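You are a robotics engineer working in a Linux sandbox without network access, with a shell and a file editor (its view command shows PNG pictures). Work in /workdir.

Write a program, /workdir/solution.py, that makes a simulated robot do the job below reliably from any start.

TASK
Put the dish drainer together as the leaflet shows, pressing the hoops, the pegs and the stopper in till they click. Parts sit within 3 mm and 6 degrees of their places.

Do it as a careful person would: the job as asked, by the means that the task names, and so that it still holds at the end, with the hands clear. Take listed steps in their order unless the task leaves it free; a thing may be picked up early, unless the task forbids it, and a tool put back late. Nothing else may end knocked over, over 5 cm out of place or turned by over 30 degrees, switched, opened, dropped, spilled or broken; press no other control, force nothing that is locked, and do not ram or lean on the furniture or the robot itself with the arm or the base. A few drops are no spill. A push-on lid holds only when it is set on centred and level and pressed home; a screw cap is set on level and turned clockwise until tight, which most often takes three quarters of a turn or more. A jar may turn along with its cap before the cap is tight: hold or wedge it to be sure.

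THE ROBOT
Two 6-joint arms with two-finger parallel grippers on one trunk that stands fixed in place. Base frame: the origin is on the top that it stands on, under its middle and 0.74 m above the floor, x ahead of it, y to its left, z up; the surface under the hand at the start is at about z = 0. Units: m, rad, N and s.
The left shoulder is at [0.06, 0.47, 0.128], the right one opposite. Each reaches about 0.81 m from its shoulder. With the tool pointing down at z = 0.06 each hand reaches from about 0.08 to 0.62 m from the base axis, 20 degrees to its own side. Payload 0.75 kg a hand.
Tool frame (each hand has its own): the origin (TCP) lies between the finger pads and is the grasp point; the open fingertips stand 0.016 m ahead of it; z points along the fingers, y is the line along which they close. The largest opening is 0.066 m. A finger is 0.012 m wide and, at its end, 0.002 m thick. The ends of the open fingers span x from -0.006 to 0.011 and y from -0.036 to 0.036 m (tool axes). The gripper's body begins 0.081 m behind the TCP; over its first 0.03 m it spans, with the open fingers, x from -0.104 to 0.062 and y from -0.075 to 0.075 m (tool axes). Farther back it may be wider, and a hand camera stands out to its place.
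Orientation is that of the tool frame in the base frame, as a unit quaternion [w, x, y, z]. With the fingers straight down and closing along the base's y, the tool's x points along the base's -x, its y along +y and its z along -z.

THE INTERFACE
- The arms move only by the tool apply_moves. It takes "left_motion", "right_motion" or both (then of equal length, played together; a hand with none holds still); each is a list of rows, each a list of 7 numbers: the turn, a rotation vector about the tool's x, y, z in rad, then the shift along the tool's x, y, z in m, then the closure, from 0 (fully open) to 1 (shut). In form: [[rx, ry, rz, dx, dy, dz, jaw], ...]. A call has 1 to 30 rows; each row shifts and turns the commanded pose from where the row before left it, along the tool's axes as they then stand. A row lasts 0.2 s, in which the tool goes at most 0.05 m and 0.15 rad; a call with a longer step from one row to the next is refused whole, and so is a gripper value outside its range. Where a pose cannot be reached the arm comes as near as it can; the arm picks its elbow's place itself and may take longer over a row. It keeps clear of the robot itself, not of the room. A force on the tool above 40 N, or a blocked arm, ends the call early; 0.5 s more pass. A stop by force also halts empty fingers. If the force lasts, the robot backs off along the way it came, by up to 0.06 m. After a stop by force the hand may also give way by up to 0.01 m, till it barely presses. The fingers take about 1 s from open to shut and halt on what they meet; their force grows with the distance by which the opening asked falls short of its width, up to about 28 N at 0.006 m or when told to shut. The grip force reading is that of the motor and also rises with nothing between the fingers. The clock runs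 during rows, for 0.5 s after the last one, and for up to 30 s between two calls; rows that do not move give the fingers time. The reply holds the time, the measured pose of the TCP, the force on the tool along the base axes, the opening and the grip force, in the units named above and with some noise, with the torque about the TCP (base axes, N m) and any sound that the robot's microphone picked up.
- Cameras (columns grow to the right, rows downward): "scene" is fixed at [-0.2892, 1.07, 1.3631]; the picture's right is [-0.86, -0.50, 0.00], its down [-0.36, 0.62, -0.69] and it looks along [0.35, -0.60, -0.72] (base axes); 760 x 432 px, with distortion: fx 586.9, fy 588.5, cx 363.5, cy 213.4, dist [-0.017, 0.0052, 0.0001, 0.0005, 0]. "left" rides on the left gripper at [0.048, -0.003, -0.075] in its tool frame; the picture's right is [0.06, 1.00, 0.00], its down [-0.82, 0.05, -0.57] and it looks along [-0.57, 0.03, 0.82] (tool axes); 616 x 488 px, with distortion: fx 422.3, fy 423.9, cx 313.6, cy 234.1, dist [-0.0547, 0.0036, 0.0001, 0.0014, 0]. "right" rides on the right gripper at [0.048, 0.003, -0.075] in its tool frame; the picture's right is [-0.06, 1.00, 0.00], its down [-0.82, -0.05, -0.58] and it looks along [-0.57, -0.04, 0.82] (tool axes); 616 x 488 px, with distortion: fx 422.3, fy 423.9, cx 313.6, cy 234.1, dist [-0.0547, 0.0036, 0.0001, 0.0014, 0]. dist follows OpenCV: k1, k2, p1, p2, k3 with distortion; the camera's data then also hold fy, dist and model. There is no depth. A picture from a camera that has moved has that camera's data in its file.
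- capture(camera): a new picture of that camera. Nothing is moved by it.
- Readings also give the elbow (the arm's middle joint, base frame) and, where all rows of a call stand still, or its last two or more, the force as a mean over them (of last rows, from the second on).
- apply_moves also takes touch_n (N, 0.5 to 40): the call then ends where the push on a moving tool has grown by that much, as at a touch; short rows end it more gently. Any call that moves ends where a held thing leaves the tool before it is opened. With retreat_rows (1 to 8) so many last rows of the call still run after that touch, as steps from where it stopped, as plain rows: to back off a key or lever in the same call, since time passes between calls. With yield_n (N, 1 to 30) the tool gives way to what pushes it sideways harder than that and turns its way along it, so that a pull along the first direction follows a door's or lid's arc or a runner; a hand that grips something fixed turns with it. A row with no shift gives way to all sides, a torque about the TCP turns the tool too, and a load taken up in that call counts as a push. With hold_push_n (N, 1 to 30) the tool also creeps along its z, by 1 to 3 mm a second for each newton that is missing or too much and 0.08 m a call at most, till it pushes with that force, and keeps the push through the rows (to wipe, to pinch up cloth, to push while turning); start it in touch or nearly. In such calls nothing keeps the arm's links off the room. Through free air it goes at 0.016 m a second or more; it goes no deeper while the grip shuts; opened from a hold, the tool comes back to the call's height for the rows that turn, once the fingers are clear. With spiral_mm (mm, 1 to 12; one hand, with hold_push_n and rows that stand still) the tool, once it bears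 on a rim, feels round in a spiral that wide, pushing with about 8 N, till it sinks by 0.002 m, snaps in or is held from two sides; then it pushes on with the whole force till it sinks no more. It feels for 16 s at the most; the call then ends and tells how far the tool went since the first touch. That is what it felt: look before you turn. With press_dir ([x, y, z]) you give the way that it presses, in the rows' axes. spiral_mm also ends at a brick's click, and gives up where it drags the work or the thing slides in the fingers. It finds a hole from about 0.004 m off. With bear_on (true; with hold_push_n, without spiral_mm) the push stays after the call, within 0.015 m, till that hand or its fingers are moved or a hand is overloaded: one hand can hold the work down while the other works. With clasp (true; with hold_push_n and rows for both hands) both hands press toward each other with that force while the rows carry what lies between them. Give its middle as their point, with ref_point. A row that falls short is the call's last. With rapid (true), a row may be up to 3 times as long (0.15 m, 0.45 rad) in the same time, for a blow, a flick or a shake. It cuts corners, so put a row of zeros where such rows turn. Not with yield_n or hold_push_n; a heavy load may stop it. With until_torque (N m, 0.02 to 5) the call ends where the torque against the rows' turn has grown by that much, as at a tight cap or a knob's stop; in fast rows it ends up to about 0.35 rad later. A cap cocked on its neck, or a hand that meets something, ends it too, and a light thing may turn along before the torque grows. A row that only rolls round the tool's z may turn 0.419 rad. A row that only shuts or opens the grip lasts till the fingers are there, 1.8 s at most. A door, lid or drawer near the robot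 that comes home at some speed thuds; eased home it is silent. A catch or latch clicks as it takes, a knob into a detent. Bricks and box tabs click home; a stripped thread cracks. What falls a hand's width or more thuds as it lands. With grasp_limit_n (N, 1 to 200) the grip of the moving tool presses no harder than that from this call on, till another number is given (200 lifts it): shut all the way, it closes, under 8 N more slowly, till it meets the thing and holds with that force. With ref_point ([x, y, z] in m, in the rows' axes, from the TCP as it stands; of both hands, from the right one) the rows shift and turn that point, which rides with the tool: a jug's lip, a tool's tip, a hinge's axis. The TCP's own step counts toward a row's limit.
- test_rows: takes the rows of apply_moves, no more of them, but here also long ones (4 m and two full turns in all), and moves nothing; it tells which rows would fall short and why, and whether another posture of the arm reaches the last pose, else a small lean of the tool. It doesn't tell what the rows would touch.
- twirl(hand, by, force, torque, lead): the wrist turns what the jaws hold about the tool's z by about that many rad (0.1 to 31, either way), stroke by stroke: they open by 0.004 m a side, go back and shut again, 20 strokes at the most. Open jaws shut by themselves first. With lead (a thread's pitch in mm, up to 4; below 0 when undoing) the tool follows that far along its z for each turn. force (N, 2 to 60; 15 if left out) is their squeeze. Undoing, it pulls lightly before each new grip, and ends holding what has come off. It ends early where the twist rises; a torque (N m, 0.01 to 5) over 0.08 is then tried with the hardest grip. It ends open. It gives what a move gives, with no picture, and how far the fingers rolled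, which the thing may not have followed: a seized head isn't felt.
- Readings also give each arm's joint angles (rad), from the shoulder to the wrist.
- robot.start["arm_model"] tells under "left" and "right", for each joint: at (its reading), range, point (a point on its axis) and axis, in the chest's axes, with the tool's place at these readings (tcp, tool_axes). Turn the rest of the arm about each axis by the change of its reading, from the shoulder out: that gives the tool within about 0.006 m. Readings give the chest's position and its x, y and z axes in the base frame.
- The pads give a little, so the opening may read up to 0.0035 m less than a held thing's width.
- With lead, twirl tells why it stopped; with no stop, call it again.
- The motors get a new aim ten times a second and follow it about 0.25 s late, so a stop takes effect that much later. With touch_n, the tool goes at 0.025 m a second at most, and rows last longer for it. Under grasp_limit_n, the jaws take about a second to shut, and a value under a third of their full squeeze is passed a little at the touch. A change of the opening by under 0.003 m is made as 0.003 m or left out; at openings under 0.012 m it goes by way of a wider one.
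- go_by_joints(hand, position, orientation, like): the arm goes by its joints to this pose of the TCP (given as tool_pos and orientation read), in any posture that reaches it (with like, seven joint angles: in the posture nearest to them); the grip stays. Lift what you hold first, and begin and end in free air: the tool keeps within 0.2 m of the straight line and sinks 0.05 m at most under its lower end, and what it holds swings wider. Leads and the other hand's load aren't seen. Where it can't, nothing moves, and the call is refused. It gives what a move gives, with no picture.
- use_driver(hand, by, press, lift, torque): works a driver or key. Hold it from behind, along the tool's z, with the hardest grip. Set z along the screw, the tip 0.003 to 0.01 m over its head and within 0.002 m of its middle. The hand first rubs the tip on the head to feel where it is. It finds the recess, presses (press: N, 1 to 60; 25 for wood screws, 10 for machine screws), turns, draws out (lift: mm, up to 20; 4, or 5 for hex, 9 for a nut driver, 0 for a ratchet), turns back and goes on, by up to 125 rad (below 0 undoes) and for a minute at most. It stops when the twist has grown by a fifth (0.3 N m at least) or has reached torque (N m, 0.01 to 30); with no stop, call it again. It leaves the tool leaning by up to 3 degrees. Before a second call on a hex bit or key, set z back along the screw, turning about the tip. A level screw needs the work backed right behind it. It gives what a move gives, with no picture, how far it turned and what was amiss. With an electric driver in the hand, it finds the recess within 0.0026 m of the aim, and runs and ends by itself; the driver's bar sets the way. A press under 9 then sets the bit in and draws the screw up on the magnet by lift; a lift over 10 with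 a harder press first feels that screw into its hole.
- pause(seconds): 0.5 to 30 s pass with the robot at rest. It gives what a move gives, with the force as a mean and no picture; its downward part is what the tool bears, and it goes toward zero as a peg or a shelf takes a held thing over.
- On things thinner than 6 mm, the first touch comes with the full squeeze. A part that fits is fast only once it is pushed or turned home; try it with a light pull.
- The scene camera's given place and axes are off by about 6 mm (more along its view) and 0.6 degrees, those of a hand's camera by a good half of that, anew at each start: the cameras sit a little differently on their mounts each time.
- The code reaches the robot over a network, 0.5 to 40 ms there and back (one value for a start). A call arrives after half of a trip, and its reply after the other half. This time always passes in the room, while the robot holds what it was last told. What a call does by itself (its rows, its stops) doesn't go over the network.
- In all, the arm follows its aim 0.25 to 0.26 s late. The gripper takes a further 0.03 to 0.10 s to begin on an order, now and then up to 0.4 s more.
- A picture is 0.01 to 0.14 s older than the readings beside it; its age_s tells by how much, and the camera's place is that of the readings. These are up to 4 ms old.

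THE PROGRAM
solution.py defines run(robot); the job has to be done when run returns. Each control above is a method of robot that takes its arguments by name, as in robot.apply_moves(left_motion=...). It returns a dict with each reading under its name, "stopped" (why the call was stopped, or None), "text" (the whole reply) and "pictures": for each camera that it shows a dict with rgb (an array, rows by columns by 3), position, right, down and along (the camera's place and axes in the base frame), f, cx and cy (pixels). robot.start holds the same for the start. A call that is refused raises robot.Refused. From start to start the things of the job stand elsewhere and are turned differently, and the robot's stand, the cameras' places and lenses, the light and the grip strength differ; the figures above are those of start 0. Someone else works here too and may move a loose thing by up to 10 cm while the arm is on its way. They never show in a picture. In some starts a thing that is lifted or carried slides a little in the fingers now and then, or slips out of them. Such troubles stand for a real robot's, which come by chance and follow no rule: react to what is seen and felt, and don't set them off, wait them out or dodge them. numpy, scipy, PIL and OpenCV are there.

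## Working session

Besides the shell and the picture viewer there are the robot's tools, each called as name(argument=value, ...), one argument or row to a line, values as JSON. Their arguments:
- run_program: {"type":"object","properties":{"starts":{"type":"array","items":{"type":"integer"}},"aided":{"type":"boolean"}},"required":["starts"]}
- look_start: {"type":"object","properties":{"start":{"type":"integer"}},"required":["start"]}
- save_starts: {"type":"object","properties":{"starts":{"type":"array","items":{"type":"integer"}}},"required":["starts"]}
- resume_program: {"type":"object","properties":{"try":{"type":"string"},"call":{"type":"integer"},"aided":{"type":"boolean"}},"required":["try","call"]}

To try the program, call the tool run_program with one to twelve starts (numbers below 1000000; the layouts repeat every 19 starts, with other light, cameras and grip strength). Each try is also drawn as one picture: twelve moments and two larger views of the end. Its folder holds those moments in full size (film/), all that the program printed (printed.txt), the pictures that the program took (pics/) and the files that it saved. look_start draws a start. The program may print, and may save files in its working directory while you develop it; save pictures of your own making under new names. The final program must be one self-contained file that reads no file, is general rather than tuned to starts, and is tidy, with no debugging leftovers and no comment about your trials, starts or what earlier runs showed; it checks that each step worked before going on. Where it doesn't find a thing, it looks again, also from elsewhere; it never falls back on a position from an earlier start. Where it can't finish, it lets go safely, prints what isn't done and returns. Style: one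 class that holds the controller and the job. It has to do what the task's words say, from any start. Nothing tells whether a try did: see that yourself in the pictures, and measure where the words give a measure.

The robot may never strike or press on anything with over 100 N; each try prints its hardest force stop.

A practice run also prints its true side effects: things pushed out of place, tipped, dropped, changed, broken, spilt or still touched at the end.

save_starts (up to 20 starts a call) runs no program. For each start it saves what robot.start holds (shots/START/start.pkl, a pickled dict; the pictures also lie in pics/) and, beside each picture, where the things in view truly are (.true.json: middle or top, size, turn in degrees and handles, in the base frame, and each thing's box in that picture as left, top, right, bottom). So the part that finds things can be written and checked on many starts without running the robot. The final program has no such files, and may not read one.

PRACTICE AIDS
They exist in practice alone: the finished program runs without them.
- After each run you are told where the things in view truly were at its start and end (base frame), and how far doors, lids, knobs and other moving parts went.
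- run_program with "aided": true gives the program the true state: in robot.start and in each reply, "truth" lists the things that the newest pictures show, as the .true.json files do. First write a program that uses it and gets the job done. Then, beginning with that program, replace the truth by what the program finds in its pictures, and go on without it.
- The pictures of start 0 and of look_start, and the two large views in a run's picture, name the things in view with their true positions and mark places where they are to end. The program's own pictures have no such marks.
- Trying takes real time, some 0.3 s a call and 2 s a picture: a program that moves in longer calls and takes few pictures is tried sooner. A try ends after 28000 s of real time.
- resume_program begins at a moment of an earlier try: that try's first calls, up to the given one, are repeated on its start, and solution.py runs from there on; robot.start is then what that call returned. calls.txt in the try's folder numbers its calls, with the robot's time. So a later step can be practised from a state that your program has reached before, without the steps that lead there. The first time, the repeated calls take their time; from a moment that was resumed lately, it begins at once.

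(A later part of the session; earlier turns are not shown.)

View /workdir/v/a.png

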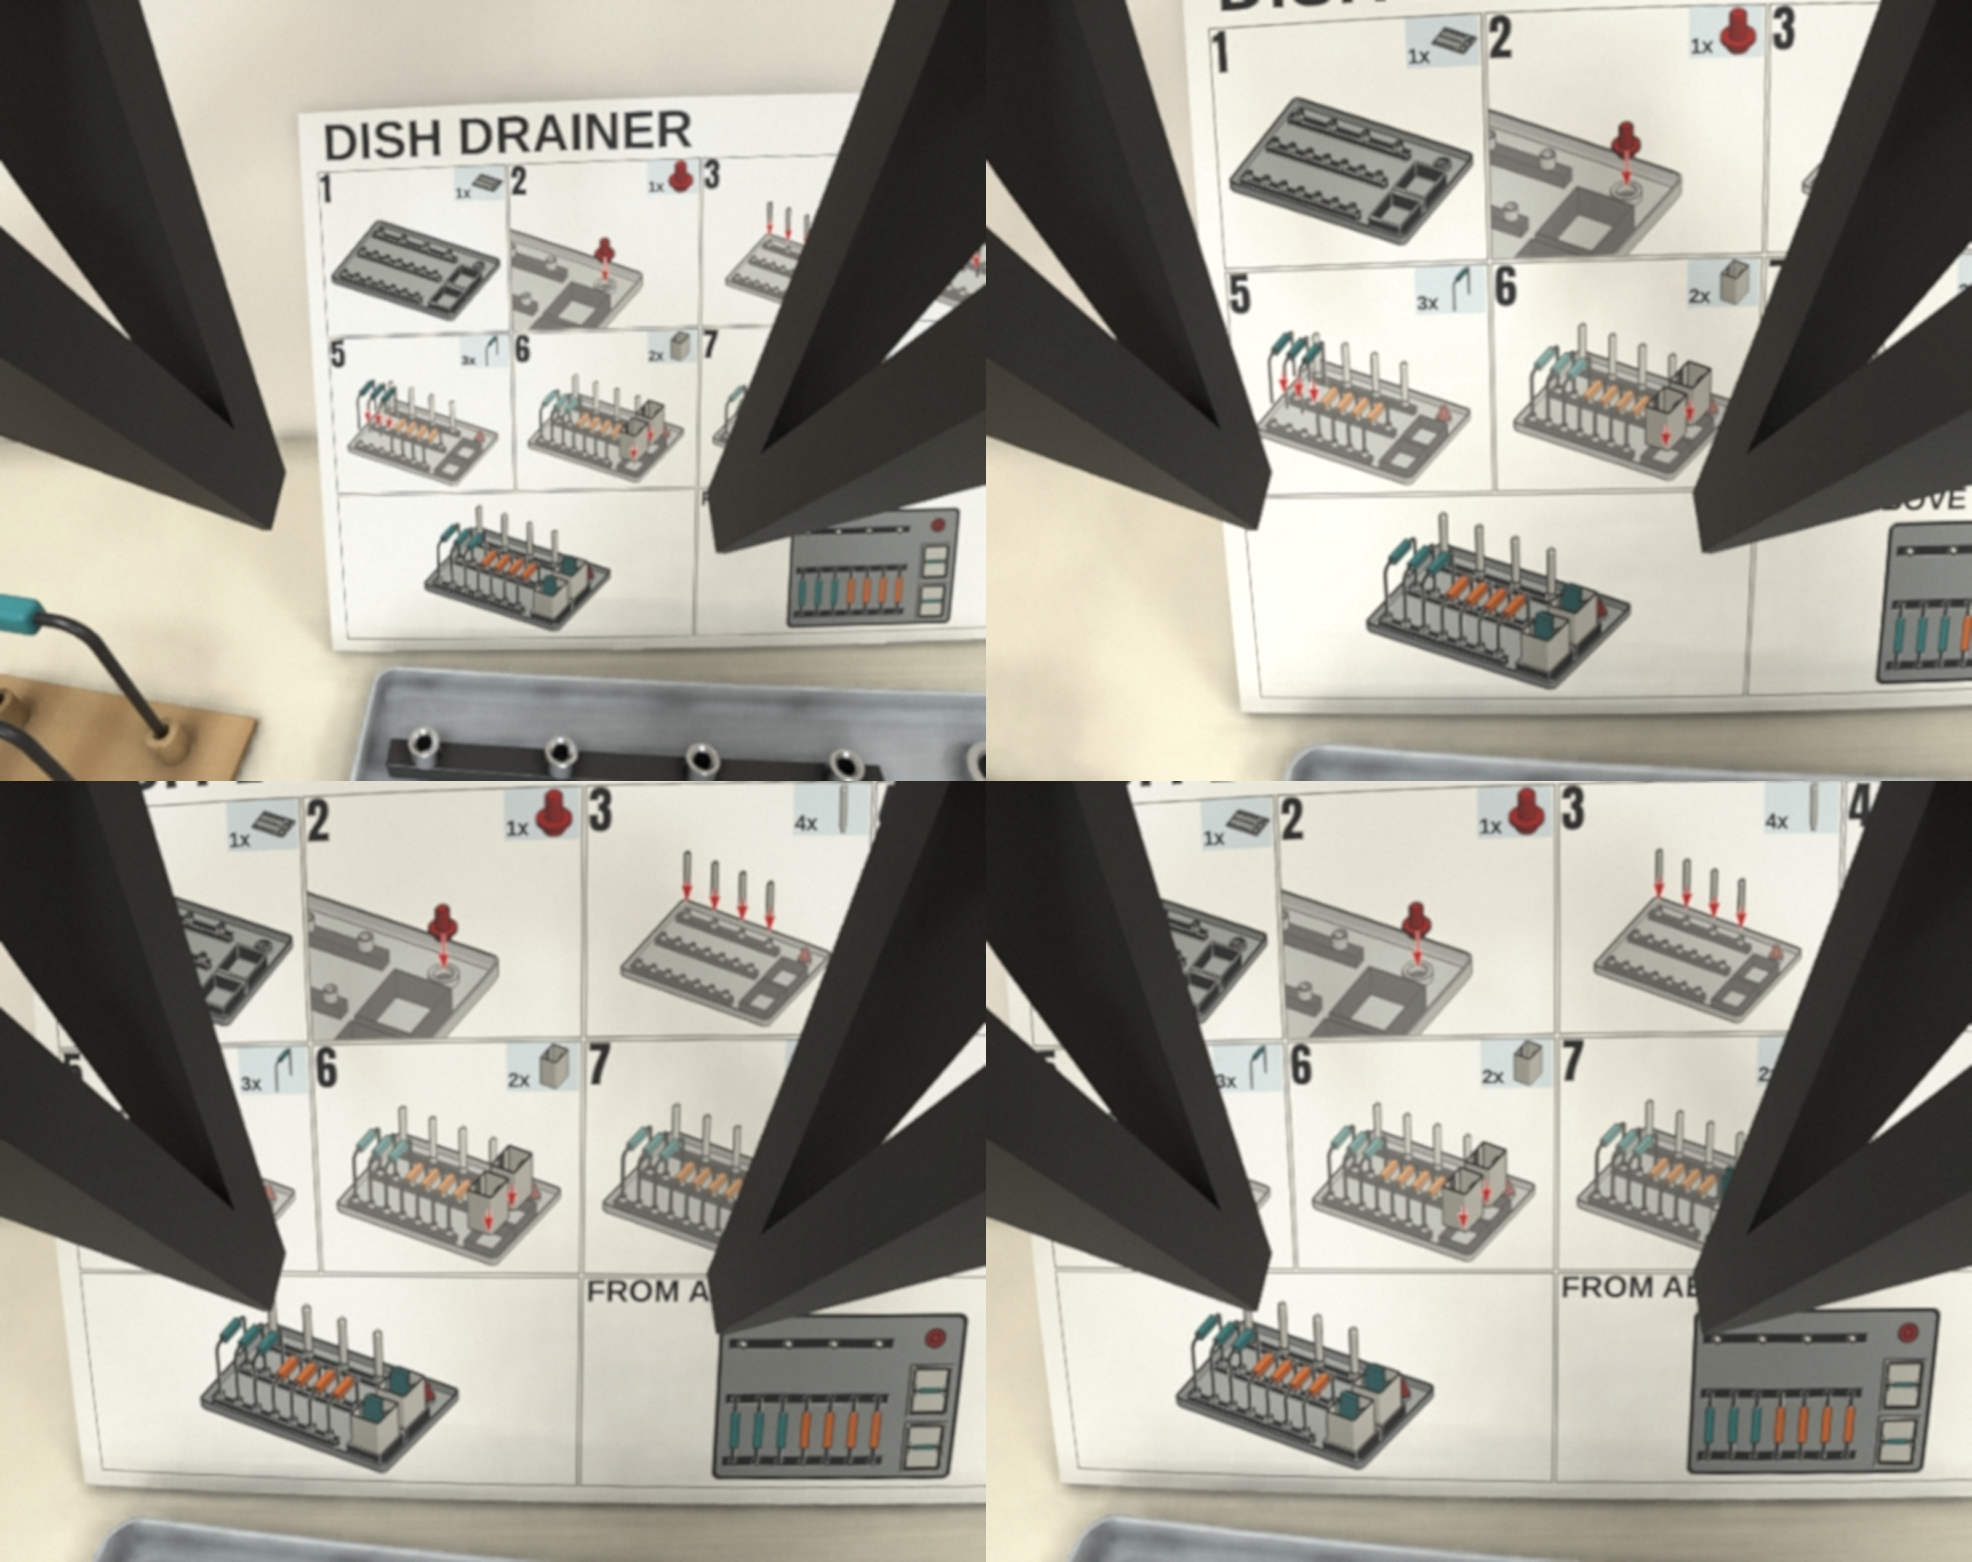

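View /workdir/v/b.png

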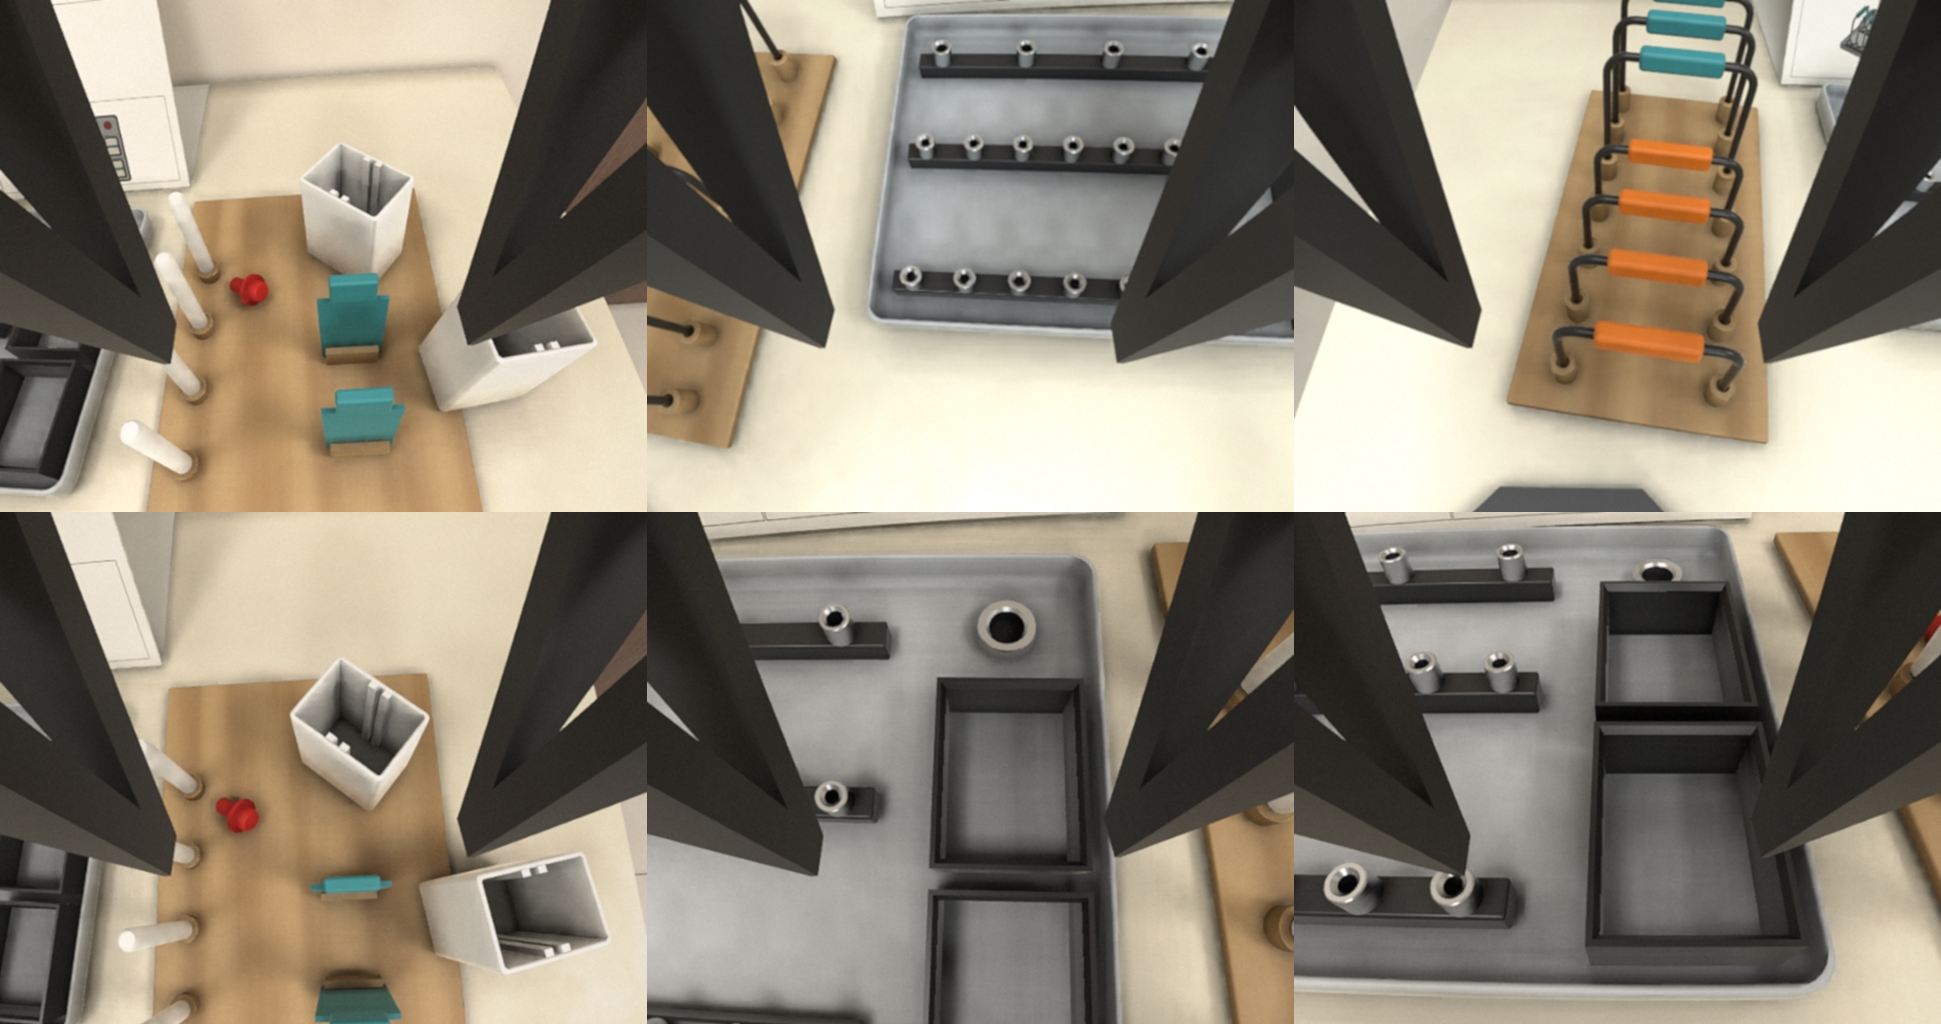

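```bash
cd /workdir; cat > kin.py <<'EOF'
import numpy as np
from scipy.spatial.transform import Rotation as Rot
def q2R(q): return Rot.from_quat([q[1],q[2],q[3],q[0]]).as_matrix()
DOWN=np.diag([-1.,1,-1])
def Rz(a): return Rot.from_euler('z',a,degrees=True).as_matrix()
def Ry(a): return Rot.from_euler('y',a,degrees=True).as_matrix()
def Rx(a): return Rot.from_euler('x',a,degrees=True).as_matrix()
def rv2R(v): return Rot.from_rotvec(v).as_matrix()
def R2rv(R): return Rot.from_matrix(R).as_rotvec()
def T(R=None,p=None):
    M=np.eye(4)
    if R is not None: M[:3,:3]=R
    if p is not None: M[:3,3]=p
    return M
def inv(M): return T(M[:3,:3].T,-M[:3,:3].T@M[:3,3])
def _ry(a): c,s=np.cos(a),np.sin(a); return np.array([[c,0,s],[0,1,0],[-s,0,c]])
def _rz(a): c,s=np.cos(a),np.sin(a); return np.array([[c,-s,0],[s,c,0],[0,0,1]])
L1=np.hypot(0.3,0.06); A1=np.arctan2(0.06,0.3); L2=0.3; L3=0.1997
def shoulder(h): return np.array([0.06,0.47 if h=='left' else -0.47,0.128])
# own convention: q=(waist about +z, shoulder, elbow, roll, pitch, roll)
def fk(h,q):
    R=_rz(q[0]); p=shoulder(h).copy()
    R=R@_ry(q[1]); p=p+R@[0.06,0,0.3]
    R=R@_ry(q[2]); p=p+R@[0,0,L2]
    R=R@_rz(q[3])@_ry(q[4])@_rz(q[5]); p=p+R@[0,0,L3]
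    return T(R,p)
def ik(h,M):
    w=M[:3,3]-L3*M[:3,2]-shoulder(h); r=np.hypot(w[0],w[1]); d=np.linalg.norm(w)
    c=(d*d-L1*L1-L2*L2)/(2*L1*L2)
    if abs(c)>1: return None
    e=np.arccos(c); q0=np.arctan2(w[1],w[0])
    q1=np.arctan2(r,w[2])-np.arctan2(L2*np.sin(e),L1+L2*np.cos(e))-A1; q2=e+A1
    W=(_rz(q0)@_ry(q1+q2)).T@M[:3,:3]
    q4=np.arccos(np.clip(W[2,2],-1,1)); q3=np.arctan2(W[1,2],W[0,2]); q5=np.arctan2(W[2,1],-W[2,0])
    return np.array([q0,q1,q2,q3,q4,q5])
def read(r,h): return T(q2R(r[h+'_orientation']),r[h+'_tool_pos'])
EOF
python3 -c "
from kin import *
import pickle
np.set_printoptions(precision=4,suppress=True,linewidth=200)
for i in range(19):
    d=pickle.load(open(f'shots/{i}/start.pkl','rb'))
    c=d['pictures']
    print(i,d['left_tool_pos'],d['right_tool_pos'],d['arm_model']['left']['point'][1],d['chest position'],c['scene']['position'],c['scene']['f'],c['left']['f'],c['left']['rgb'].shape,c['right']['f'])
    if i<19:
      for h in('left','right'):
        M=read(d,h); p=c[h]; C=T(np.c_[p['right'],p['down'],p['along']],p['position']); X=inv(M)@C
        if i<2: print('   ',ik(h,M),d[h+'_joint angles'])
        print('      ',X[:3,3],X[:3,2],X[:3,0])
"

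```

```text
0 [0.3205, 0.1511, 0.2401] [0.3286, -0.1326, 0.2397] [0.06, 0.47, 0.0] [0.0002, 0.0, 0.128] [-0.2892  1.07    1.3631] 586.9 422.3 (488, 616, 3) 422.3
    [-0.8853  0.1893  1.2866 -0.0011  1.677  -0.8874] [0.885, 0.194, 0.0, 1.281, 0.002, 1.681, 0.885]
       [ 0.0479 -0.0028 -0.075 ] [-0.5736  0.034   0.8184] [ 0.0585  0.9983 -0.0003]
    [ 0.899   0.265   1.1802 -0.0012  1.7107  0.8968] [0.901, 0.265, 0.0, 1.18, -0.002, 1.71, 0.897]
       [ 0.0486  0.0034 -0.0747] [-0.5754 -0.0361  0.817 ] [-0.0607  0.9982  0.0014]
1 [0.3281, 0.1334, 0.24] [0.3135, -0.1652, 0.2834] [0.06, 0.47, 0.0] [-0.0001, 0.0, 0.128] [-0.6827  0.8856  1.2782] 586.9 422.3 (488, 616, 3) 422.3
    [-0.8988  0.2615  1.1843  0.0012  1.7101 -0.8986] [0.897, 0.265, 0.0, 1.18, 0.0, 1.712, 0.897]
       [ 0.0466 -0.0026 -0.0735] [-0.5741  0.0353  0.818 ] [ 0.061   0.9981 -0.0002]
    [ 0.8773  0.1574  1.184  -0.0005  1.8101  0.8752] [0.876, 0.159, 0.0, 1.182, 0.002, 1.812, 0.874]
       [ 0.0478  0.0034 -0.0746] [-0.5732 -0.0338  0.8186] [-0.0584  0.9983  0.0003]
2 [0.3202, 0.1526, 0.2844] [0.3357, -0.1137, 0.2402] [0.06, 0.47, 0.0] [0.0001, 0.0002, 0.1279] [-0.3224  1.1711  1.2817] 586.9 422.3 (488, 616, 3) 422.3
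       [ 0.048  -0.0025 -0.0745] [-0.5737  0.0346  0.8184] [ 0.0584  0.9983 -0.0012]
       [ 0.0481  0.0031 -0.0747] [-0.5729 -0.0357  0.8187] [-0.0619  0.9981  0.0001]
3 [0.3348, 0.1166, 0.2398] [0.2948, -0.197, 0.2717] [0.06, 0.47, 0.0] [0.0, -0.0001, 0.1282] [-0.5103  0.8175  1.4537] 586.9 422.3 (488, 616, 3) 422.3
       [ 0.0477 -0.0026 -0.0746] [-0.5743  0.0326  0.818 ] [0.0583 0.9983 0.0012]
       [ 0.0482  0.0034 -0.0748] [-0.5741 -0.0358  0.8179] [-0.0612  0.9981  0.0006]
4 [0.3108, 0.1714, 0.2894] [0.2788, -0.0806, 0.2694] [0.06, 0.47, 0.0] [0.0001, 0.0001, 0.1281] [-0.4785  0.8031  1.4561] 586.9 422.3 (488, 616, 3) 422.3
       [ 0.0479 -0.0025 -0.0745] [-0.5729  0.0345  0.819 ] [ 0.0599  0.9983 -0.0002]
       [ 0.0483  0.0035 -0.0748] [-0.573  -0.0339  0.8188] [-0.0584  0.9983  0.0005]
5 [0.321, 0.15, 0.2866] [0.3448, -0.0816, 0.239] [0.06, 0.47, 0.0] [-0.0, 0.0, 0.1281] [-0.3083 -1.3503  0.9888] 586.9 422.3 (488, 616, 3) 422.3
       [ 0.0478 -0.0027 -0.0749] [-0.5731  0.0339  0.8188] [ 0.058   0.9983 -0.0007]
       [ 0.048   0.0031 -0.0752] [-0.5727 -0.0348  0.8191] [-0.0601  0.9982  0.0003]
6 [0.3109, 0.1708, 0.2404] [0.3323, -0.1234, 0.24] [0.06, 0.47, 0.0] [0.0001, 0.0, 0.128] [-0.0963  0.2097  1.0415] 481.3 422.3 (488, 616, 3) 422.3
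       [ 0.0478 -0.003  -0.0746] [-0.5726  0.0332  0.8191] [ 0.0572  0.9984 -0.0006]
       [ 0.048   0.0032 -0.0746] [-0.5724 -0.0361  0.8192] [-0.0622  0.9981  0.0005]
7 [0.303, 0.1835, 0.2407] [0.3255, -0.1397, 0.2395] [0.06, 0.47, 0.0] [-0.0, -0.0, 0.128] [-0.1954  0.6176  1.2034] 586.9 422.3 (488, 616, 3) 422.3
       [ 0.0476 -0.0028 -0.0748] [-0.5736  0.0351  0.8184] [ 0.0597  0.9983 -0.001 ]
       [ 0.0481  0.0034 -0.0747] [-0.5727 -0.0327  0.8192] [-0.0589  0.9983 -0.0014]
8 [0.3253, 0.141, 0.2398] [0.3391, -0.1038, 0.2402] [0.06, 0.47, 0.0] [-0.0, 0.0001, 0.128] [-0.5533  0.8836  1.4001] 586.9 422.3 (488, 616, 3) 422.3
       [ 0.0481 -0.0025 -0.0749] [-0.5749  0.0347  0.8175] [ 0.0603  0.9982 -0.    ]
       [ 0.0486  0.0034 -0.0743] [-0.5762 -0.0343  0.8167] [-0.0602  0.9981 -0.0005]
9 [0.3251, 0.1416, 0.2658] [0.3356, -0.1138, 0.2713] [0.06, 0.47, 0.0] [-0.0001, 0.0, 0.1279] [-0.1338  0.5781  0.7755] 496.7 422.3 (488, 616, 3) 422.3
       [ 0.0475 -0.0029 -0.0751] [-0.573   0.0337  0.8189] [0.0604 0.9981 0.0013]
       [ 0.048   0.0032 -0.0749] [-0.5729 -0.0366  0.8189] [-0.06    0.9982  0.0026]
10 [0.314, 0.1646, 0.2409] [0.2769, -0.087, 0.2847] [0.06, 0.47, 0.0] [-0.0001, -0.0001, 0.128] [-0.1998  0.9016  0.971 ] 586.9 422.3 (488, 616, 3) 422.3
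       [ 0.0479 -0.0025 -0.0745] [-0.5738  0.0359  0.8182] [ 0.0603  0.9981 -0.0015]
       [ 0.0479  0.003  -0.0747] [-0.5726 -0.0334  0.8191] [-0.0586  0.9983 -0.0003]
11 [0.3061, 0.1789, 0.2408] [0.3372, -0.109, 0.2394] [0.06, 0.47, 0.0] [0.0, -0.0001, 0.1281] [-0.2552  1.0523  1.4304] 586.9 422.3 (488, 616, 3) 422.3
       [ 0.0479 -0.0029 -0.0749] [-0.5712  0.0355  0.82  ] [ 0.0588  0.9983 -0.0023]
       [ 0.0483  0.0033 -0.0749] [-0.5731 -0.0354  0.8187] [-0.0616  0.9981 -0.0001]
12 [0.3199, 0.1533, 0.2406] [0.3349, -0.1156, 0.2397] [0.06, 0.47, 0.0] [0.0001, 0.0, 0.1279] [-0.6136  1.04    1.26  ] 586.9 422.3 (488, 616, 3) 422.3
       [ 0.048  -0.0025 -0.0748] [-0.5726  0.0364  0.8191] [ 0.0616  0.9981 -0.0011]
       [ 0.048   0.0033 -0.0749] [-0.5733 -0.0342  0.8186] [-0.059   0.9983  0.0004]
13 [0.3111, 0.1706, 0.2411] [0.3375, -0.1074, 0.2401] [0.06, 0.47, 0.0] [-0.0002, -0.0003, 0.128] [0.1149 0.573  0.8905] 423.2 422.3 (488, 616, 3) 422.3
       [ 0.0478 -0.0027 -0.0749] [-0.5722  0.0335  0.8195] [0.0587 0.9983 0.0002]
       [ 0.0482  0.0031 -0.0746] [-0.5741 -0.0348  0.8181] [-0.0605  0.9982 -0.0001]
14 [0.3564, 0.2197, 0.241] [0.3338, -0.1195, 0.2667] [0.06, 0.47, 0.0] [-0.0, 0.0, 0.1281] [-0.3146  0.7769  1.0575] 586.9 422.3 (488, 616, 3) 422.3
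       [ 0.0477 -0.0025 -0.0745] [-0.5737  0.0331  0.8184] [0.0599 0.9982 0.0017]
       [ 0.0477  0.0032 -0.0746] [-0.5726 -0.0353  0.8191] [-0.0586  0.9982  0.002 ]
15 [0.3321, 0.125, 0.2688] [0.3074, -0.1763, 0.2401] [0.06, 0.47, 0.0] [0.0001, 0.0, 0.1279] [-0.2549  0.8901  1.5112] 586.9 422.3 (488, 616, 3) 422.3
       [ 0.0478 -0.0029 -0.0746] [-0.5736  0.0347  0.8185] [ 0.0598  0.9982 -0.0004]
       [ 0.0475  0.0032 -0.0739] [-0.5728 -0.036   0.8188] [-0.0611  0.9981  0.0012]
16 [0.3263, 0.1383, 0.2405] [0.2682, -0.1113, 0.2852] [0.06, 0.47, 0.0] [-0.0, 0.0001, 0.128] [-0.611  -1.4733  1.5412] 586.9 422.3 (488, 616, 3) 422.3
       [ 0.0475 -0.0028 -0.0746] [-0.5733  0.0352  0.8186] [0.0618 0.9981 0.0004]
       [ 0.048   0.0035 -0.0746] [-0.5737 -0.0351  0.8183] [-0.0576  0.9984  0.0025]
17 [0.2732, 0.0998, 0.2796] [0.3254, -0.1388, 0.2401] [0.06, 0.47, 0.0] [-0.0, -0.0001, 0.1279] [-0.48    0.87    1.3823] 586.9 422.3 (488, 616, 3) 422.3
       [ 0.0478 -0.0027 -0.0747] [-0.576   0.0356  0.8167] [ 0.0601  0.9983 -0.0012]
       [ 0.048   0.0032 -0.0747] [-0.5752 -0.0343  0.8173] [-0.0591  0.9983  0.0003]
18 [0.3391, 0.1024, 0.2401] [0.3171, -0.1588, 0.2719] [0.06, 0.47, 0.0] [-0.0, 0.0, 0.128] [-0.3113  0.6527  1.1296] 586.9 422.3 (488, 616, 3) 422.3
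       [ 0.0478 -0.0026 -0.0746] [-0.5741  0.0352  0.8181] [ 0.0604  0.9982 -0.0004]
       [ 0.0483  0.0036 -0.0748] [-0.5737 -0.0344  0.8183] [-0.0588  0.9982  0.0007]
```

```bash
cd /workdir; cat > dev.py <<'EOF'
import pickle
class Dev:
    def __init__(s,robot):
        s.r=robot; s.last=robot.start; s.log=[]; s.pics=[]
        s.cmd={h:read(robot.start,h) for h in('left','right')}
        s.jaw={'left':0.,'right':0.}
    def rows(s,h,M,v=0.03,w=0.12,jaw=None,n=None):
        M0=s.cmd[h]; rv=R2rv(M0[:3,:3].T@M[:3,:3]); d=M[:3,3]-M0[:3,3]
        if n is None: n=int(max(1,np.ceil(np.linalg.norm(d)/v),np.ceil(np.linalg.norm(rv)/w)))
        if jaw is not None: s.jaw[h]=jaw
        rows=[];Rc=M0[:3,:3]
        for i in range(n):
            rows.append([float(x) for x in (*(rv/n),*(Rc.T@d/n),s.jaw[h])]); Rc=Rc@rv2R(rv/n)
        return rows
    def go(s,h,p,R=None,v=0.03,w=0.12,jaw=None,wait=0,verbose=True,**kw):
        M=T(s.cmd[h][:3,:3] if R is None else R,p)
        q=ik(h,M)
        if q is None or q[2]<0.35 or q[4]>2.1 or abs(q[5])>2.95:
            print('unreachable',h,p,q); return None
        rows=s.rows(h,M,v,w,jaw)+[[0,0,0,0,0,0,s.jaw[h]]]*wait
        while rows:
            r=s.r.apply_moves(**{h+'_motion':rows[:30]},**kw); rows=rows[30:]
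        s.cmd[h]=M; s.last=r; A=read(r,h)
        s.log.append(dict(h=h,cmd=M,r={k:v for k,v in r.items() if k not in('pictures','text')}))
        if verbose: print(h,'t',r['t'],'cmd',np.round(M[:3,3],4),'err',np.round((A[:3,3]-M[:3,3])*1e3,1),np.round(np.degrees(R2rv(A[:3,:3]@M[:3,:3].T)),2),'F',r[h+'_wrist_force'],r[h+'_ft_torque'],'open',r[h+'_opening'],r[h+'_finger_force'],r['stopped'],[l for l in r['text'].split('\n') if not l.startswith(('t:','left','right','chest'))])
        return r
    def cap(s,c,tag=''):
        r=s.r.capture(camera=c); p=dict(r['pictures'][c]); p['cam']=c; p['tag']=tag; p['truth']=r.get('truth')
        p['r']={k:v for k,v in s.last.items() if k not in('pictures','text')}; p['cmd']=dict(s.cmd); p['nlog']=len(s.log)
        s.pics.append(p); return p
    def save(s):
        pickle.dump(dict(log=s.log,pics=s.pics),open('log.pkl','wb'))
EOF
cat > exp1.py <<'EOF'
def run(robot):
    d=Dev(robot)
    try: exp(d,robot)
    finally: d.save()
def exp(d,robot):
    tr={t['name']:t for t in robot.start['truth']}
    c=np.array(tr['drainer base']['centre']); c[2]=0
    home={'left':[0.25,0.33,0.27],'right':[0.25,-0.33,0.27]}
    for h in('left','right'): d.go(h,home[h],DOWN)
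    d.cap('scene')
    rng=np.random.default_rng(1)
    X=T(np.c_[[0,1,0],[-.819,0,-.574],[-.574,0,.819]],[.048,0,-.075])
    for h in('left','right'):
        k=0
        while k<22:
            R=Rot.from_rotvec(np.r_[rng.normal(size=2)*0.25,0]).as_matrix()@Rz(rng.uniform(-150,150))@DOWN
            tgt=c+np.r_[rng.uniform(-.1,.1,2),0.02]
            dist=rng.uniform(0.16,0.36)
            C=R@X[:3,:3]; cp=tgt-dist*(R@np.array([-.42,0,.907])); p=cp-R@X[:3,3]
            q=ik(h,T(R,p))
            if q is None or q[2]<0.5 or q[4]>2.05 or abs(q[5])>2.7 or p[2]<0.09 or p[0]<0.17 or p[0]>0.36 or p[1]<-0.08 or p[1]>0.2: continue
            if abs(q[5]-ik(h,d.cmd[h])[5])>2.0: continue
            if (p+R@[0,0,-.2])[0]<0.13: continue
            d.go(h,p,R,wait=2); d.cap(h,'base'); k+=1
        d.go(h,d.cmd[h][:3,3]*[1,1,0]+[0,0,0.25]); 
        d.go(h,d.cmd[h][:3,3],Rz(90 if h=='right' else -90)@DOWN)
        d.go(h,home[h],DOWN)
    # small steps
    h='right'; p0=np.array([0.3,-0.05,0.15]); d.go(h,p0+[0,0,.1],DOWN); d.go(h,p0,DOWN)
    for ax in range(3):
        for o in [1,2,3,4,5,6,7,8,7,6,5,4,3,2,1,0,-1,-2,-3,-4,-2,0]:
            p=p0.copy(); p[ax]+=o*1.5e-3; d.go(h,p)
    for j in [0,0.25,0.5,0.7,0.8,0.9,1.0]:
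        d.go(h,p0,jaw=j,wait=3); d.cap(h,'jaw')
    # look at the right gripper with the left camera
    d.go(h,[0.27,-0.05,0.2],DOWN,jaw=0.0)
    Rl=Rz(-90)@Ry(-45)@DOWN
    d.go('left',[0.27,0.25,0.26],Rz(-90)@DOWN); d.go('left',[0.27,0.16,0.24],Rl)
    for yaw,j in [(0,0),(45,0),(90,0),(90,0.8),(135,0),(180,0),(90,0),(0,0),(-45,0),(-90,0)]:
        d.go(h,[0.27,-0.05,0.2],Rz(yaw)@DOWN,jaw=j,wait=3); d.cap('left','grip')
EOF
cat kin.py dev.py exp1.py > solution.py
```

```text
(no output)
```

run_program(
  starts=[6],
  aided=true,
)

```text
start 6: the program ran to its end; ended at 226 s after 201 calls; force stops 0; side effects: none; picture: runs/003_start6/film.png
truly, at the start (base frame, m): drainer base middle [0.255, 0.068, 0.018], turned 83.0 degrees; cutlery holder middle [0.452, -0.297, 0.057], turned 112.0 degrees; cutlery divider middle [0.3, -0.353, 0.066], turned -81.0 degrees; cutlery holder middle [0.358, -0.327, 0.057], turned 110.0 degrees; cutlery divider middle [0.231, -0.364, 0.066], turned -81.0 degrees; tall plate hoop middle [0.466, 0.402, 0.07], turned 5.0 degrees; tall plate hoop middle [0.421, 0.398, 0.07], turned 5.0 degrees; tall plate hoop middle [0.377, 0.393, 0.07], turned 5.0 degrees; low plate hoop middle [0.332, 0.389, 0.05], turned 5.0 degrees; low plate hoop middle [0.287, 0.385, 0.05], turned 5.0 degrees; low plate hoop middle [0.242, 0.381, 0.05], turned 5.0 degrees; low plate hoop middle [0.197, 0.376, 0.05], turned 5.0 degrees; glass peg middle [0.203, -0.244, 0.062], turned -81.0 degrees; glass peg middle [0.257, -0.235, 0.062], turned -81.0 degrees; glass peg middle [0.311, -0.227, 0.062], turned -81.0 degrees; glass peg middle [0.366, -0.219, 0.062], turned -81.0 degrees
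truly, at the end (base frame, m): drainer base middle [0.255, 0.068, 0.018], turned 83.0 degrees; cutlery holder middle [0.452, -0.297, 0.057], turned 112.0 degrees; cutlery divider middle [0.3, -0.353, 0.066], turned -81.0 degrees; cutlery holder middle [0.358, -0.327, 0.057], turned 110.0 degrees; cutlery divider middle [0.231, -0.364, 0.066], turned -81.0 degrees; tall plate hoop middle [0.466, 0.402, 0.07], turned 5.0 degrees; tall plate hoop middle [0.421, 0.398, 0.07], turned 5.0 degrees; tall plate hoop middle [0.377, 0.393, 0.07], turned 5.0 degrees; low plate hoop middle [0.332, 0.389, 0.05], turned 5.0 degrees; low plate hoop middle [0.287, 0.385, 0.05], turned 5.0 degrees; low plate hoop middle [0.242, 0.381, 0.05], turned 5.0 degrees; low plate hoop middle [0.197, 0.376, 0.05], turned 5.0 degrees; glass peg middle [0.203, -0.244, 0.062], turned -81.0 degrees; glass peg middle [0.257, -0.235, 0.062], turned -81.0 degrees; glass peg middle [0.311, -0.227, 0.062], turned -81.0 degrees; glass peg middle [0.366, -0.219, 0.062], turned -81.0 degrees
-0.11] F [-2.2, -2.5, -2.5] [0.1, -0.1, -0.02] open 0.033 0.2 None []
right t 188.6 cmd [ 0.3  -0.05  0.15] err [ 0.4 -2.4 -5.9] [-0.57  0.11 -0.11] F [-1.0, -2.4, -2.8] [0.1, -0.04, 0.0] open 0.02 0.0 None []
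right t 190.1 cmd [ 0.3  -0.05  0.15] err [ 0.4 -2.4 -5.9] [-0.57  0.11 -0.11] F [-1.0, -3.2, -3.0] [0.09, -0.11, 0.0] open 0.013 0.1 None []
right t 191.6 cmd [ 0.3  -0.05  0.15] err [ 0.4 -2.4 -5.9] [-0.57  0.11 -0.11] F [-2.2, -3.5, -2.5] [0.09, -0.07, 0.0] open 0.006 0.2 None []
right t 193.2 cmd [ 0.3  -0.05  0.15] err [ 0.4 -2.4 -5.9] [-0.57  0.11 -0.11] F [-1.6, -3.2, -2.9] [0.08, -0.1, 0.02] open 0.0 25.9 None []
right t 194.1 cmd [ 0.27 -0.05  0.2 ] err [  1.5  -1.2 -16.5] [-1.83  0.57 -0.34] F [1.0, -0.1, -4.9] [0.19, -0.13, -0.04] open 0.065 2.0 None []
left t 197.4 cmd [0.27 0.25 0.26] err [-1.   4.   1.4] [-0.32 -0.    0.32] F [-3.6, 5.3, -4.5] [0.13, 0.11, 0.03] open 0.066 0.0 None []
left t 199.3 cmd [0.27 0.16 0.24] err [ 1.  -0.2 -1.9] [ 0.43  0.35 -0.85] F [6.5, -4.3, 2.9] [0.08, 0.07, -0.09] open 0.066 0.1 None []
right t 200.6 cmd [ 0.27 -0.05  0.2 ] err [  0.9  -1.1 -15.7] [-1.83  0.69 -0.34] F [0.8, -1.0, -6.0] [0.23, -0.1, 0.03] open 0.066 0.1 None []
right t 203.2 cmd [ 0.27 -0.05  0.2 ] err [  0.8  -0.5 -13.8] [-1.6   0.58 -0.33] F [-0.3, -1.7, -4.8] [0.19, -0.07, -0.04] open 0.066 0.1 None []
right t 205.7 cmd [ 0.27 -0.05  0.2 ] err [  0.1  -1.  -12.7] [-1.94  0.32 -0.65] F [2.1, 4.4, -0.2] [-0.17, 0.12, -0.05] open 0.066 0.2 None []
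right t 207.6 cmd [ 0.27 -0.05  0.2 ] err [  0.1  -1.  -12.7] [-1.94  0.32 -0.32] F [2.2, 3.5, -1.1] [-0.06, 0.09, -0.03] open 0.0135 0.2 None []
right t 210.1 cmd [ 0.27 -0.05  0.2 ] err [  0.2  -0.9 -12.7] [-1.98  0.32 -0.54] F [2.3, 5.5, 0.2] [-0.18, 0.15, -0.03] open 0.066 0.0 None []
right t 212.6 cmd [ 0.27 -0.05  0.2 ] err [  0.4  -0.7 -12.7] [-1.83  0.34 -0.23] F [3.1, 4.6, -0.7] [-0.17, 0.12, -0.01] open 0.066 0.1 None []
right t 216.6 cmd [ 0.27 -0.05  0.2 ] err [  0.5  -0.6 -12.7] [-1.78  0.32  0.32] F [1.4, 1.6, -2.8] [0.04, 0.03, 0.0] open 0.066 0.0 None []
right t 220.5 cmd [ 0.27 -0.05  0.2 ] err [  0.6  -0.7 -12.7] [-1.83  0.23  0.11] F [1.7, 2.2, -2.8] [-0.01, 0.01, 0.02] open 0.066 0.2 None []
right t 223.0 cmd [ 0.27 -0.05  0.2 ] err [  0.5  -0.7 -12.7] [-1.91  0.17 -0.03] F [0.9, 0.7, -2.8] [-0.01, 0.05, 0.04] open 0.066 0.0 None []
right t 225.5 cmd [ 0.27 -0.05  0.2 ] err [  0.5  -0.8 -12.7] [-1.94  0.16  0.16] F [1.5, 1.9, -2.6] [-0.06, 0.06, 0.01] open 0.066 0.0 None []
```

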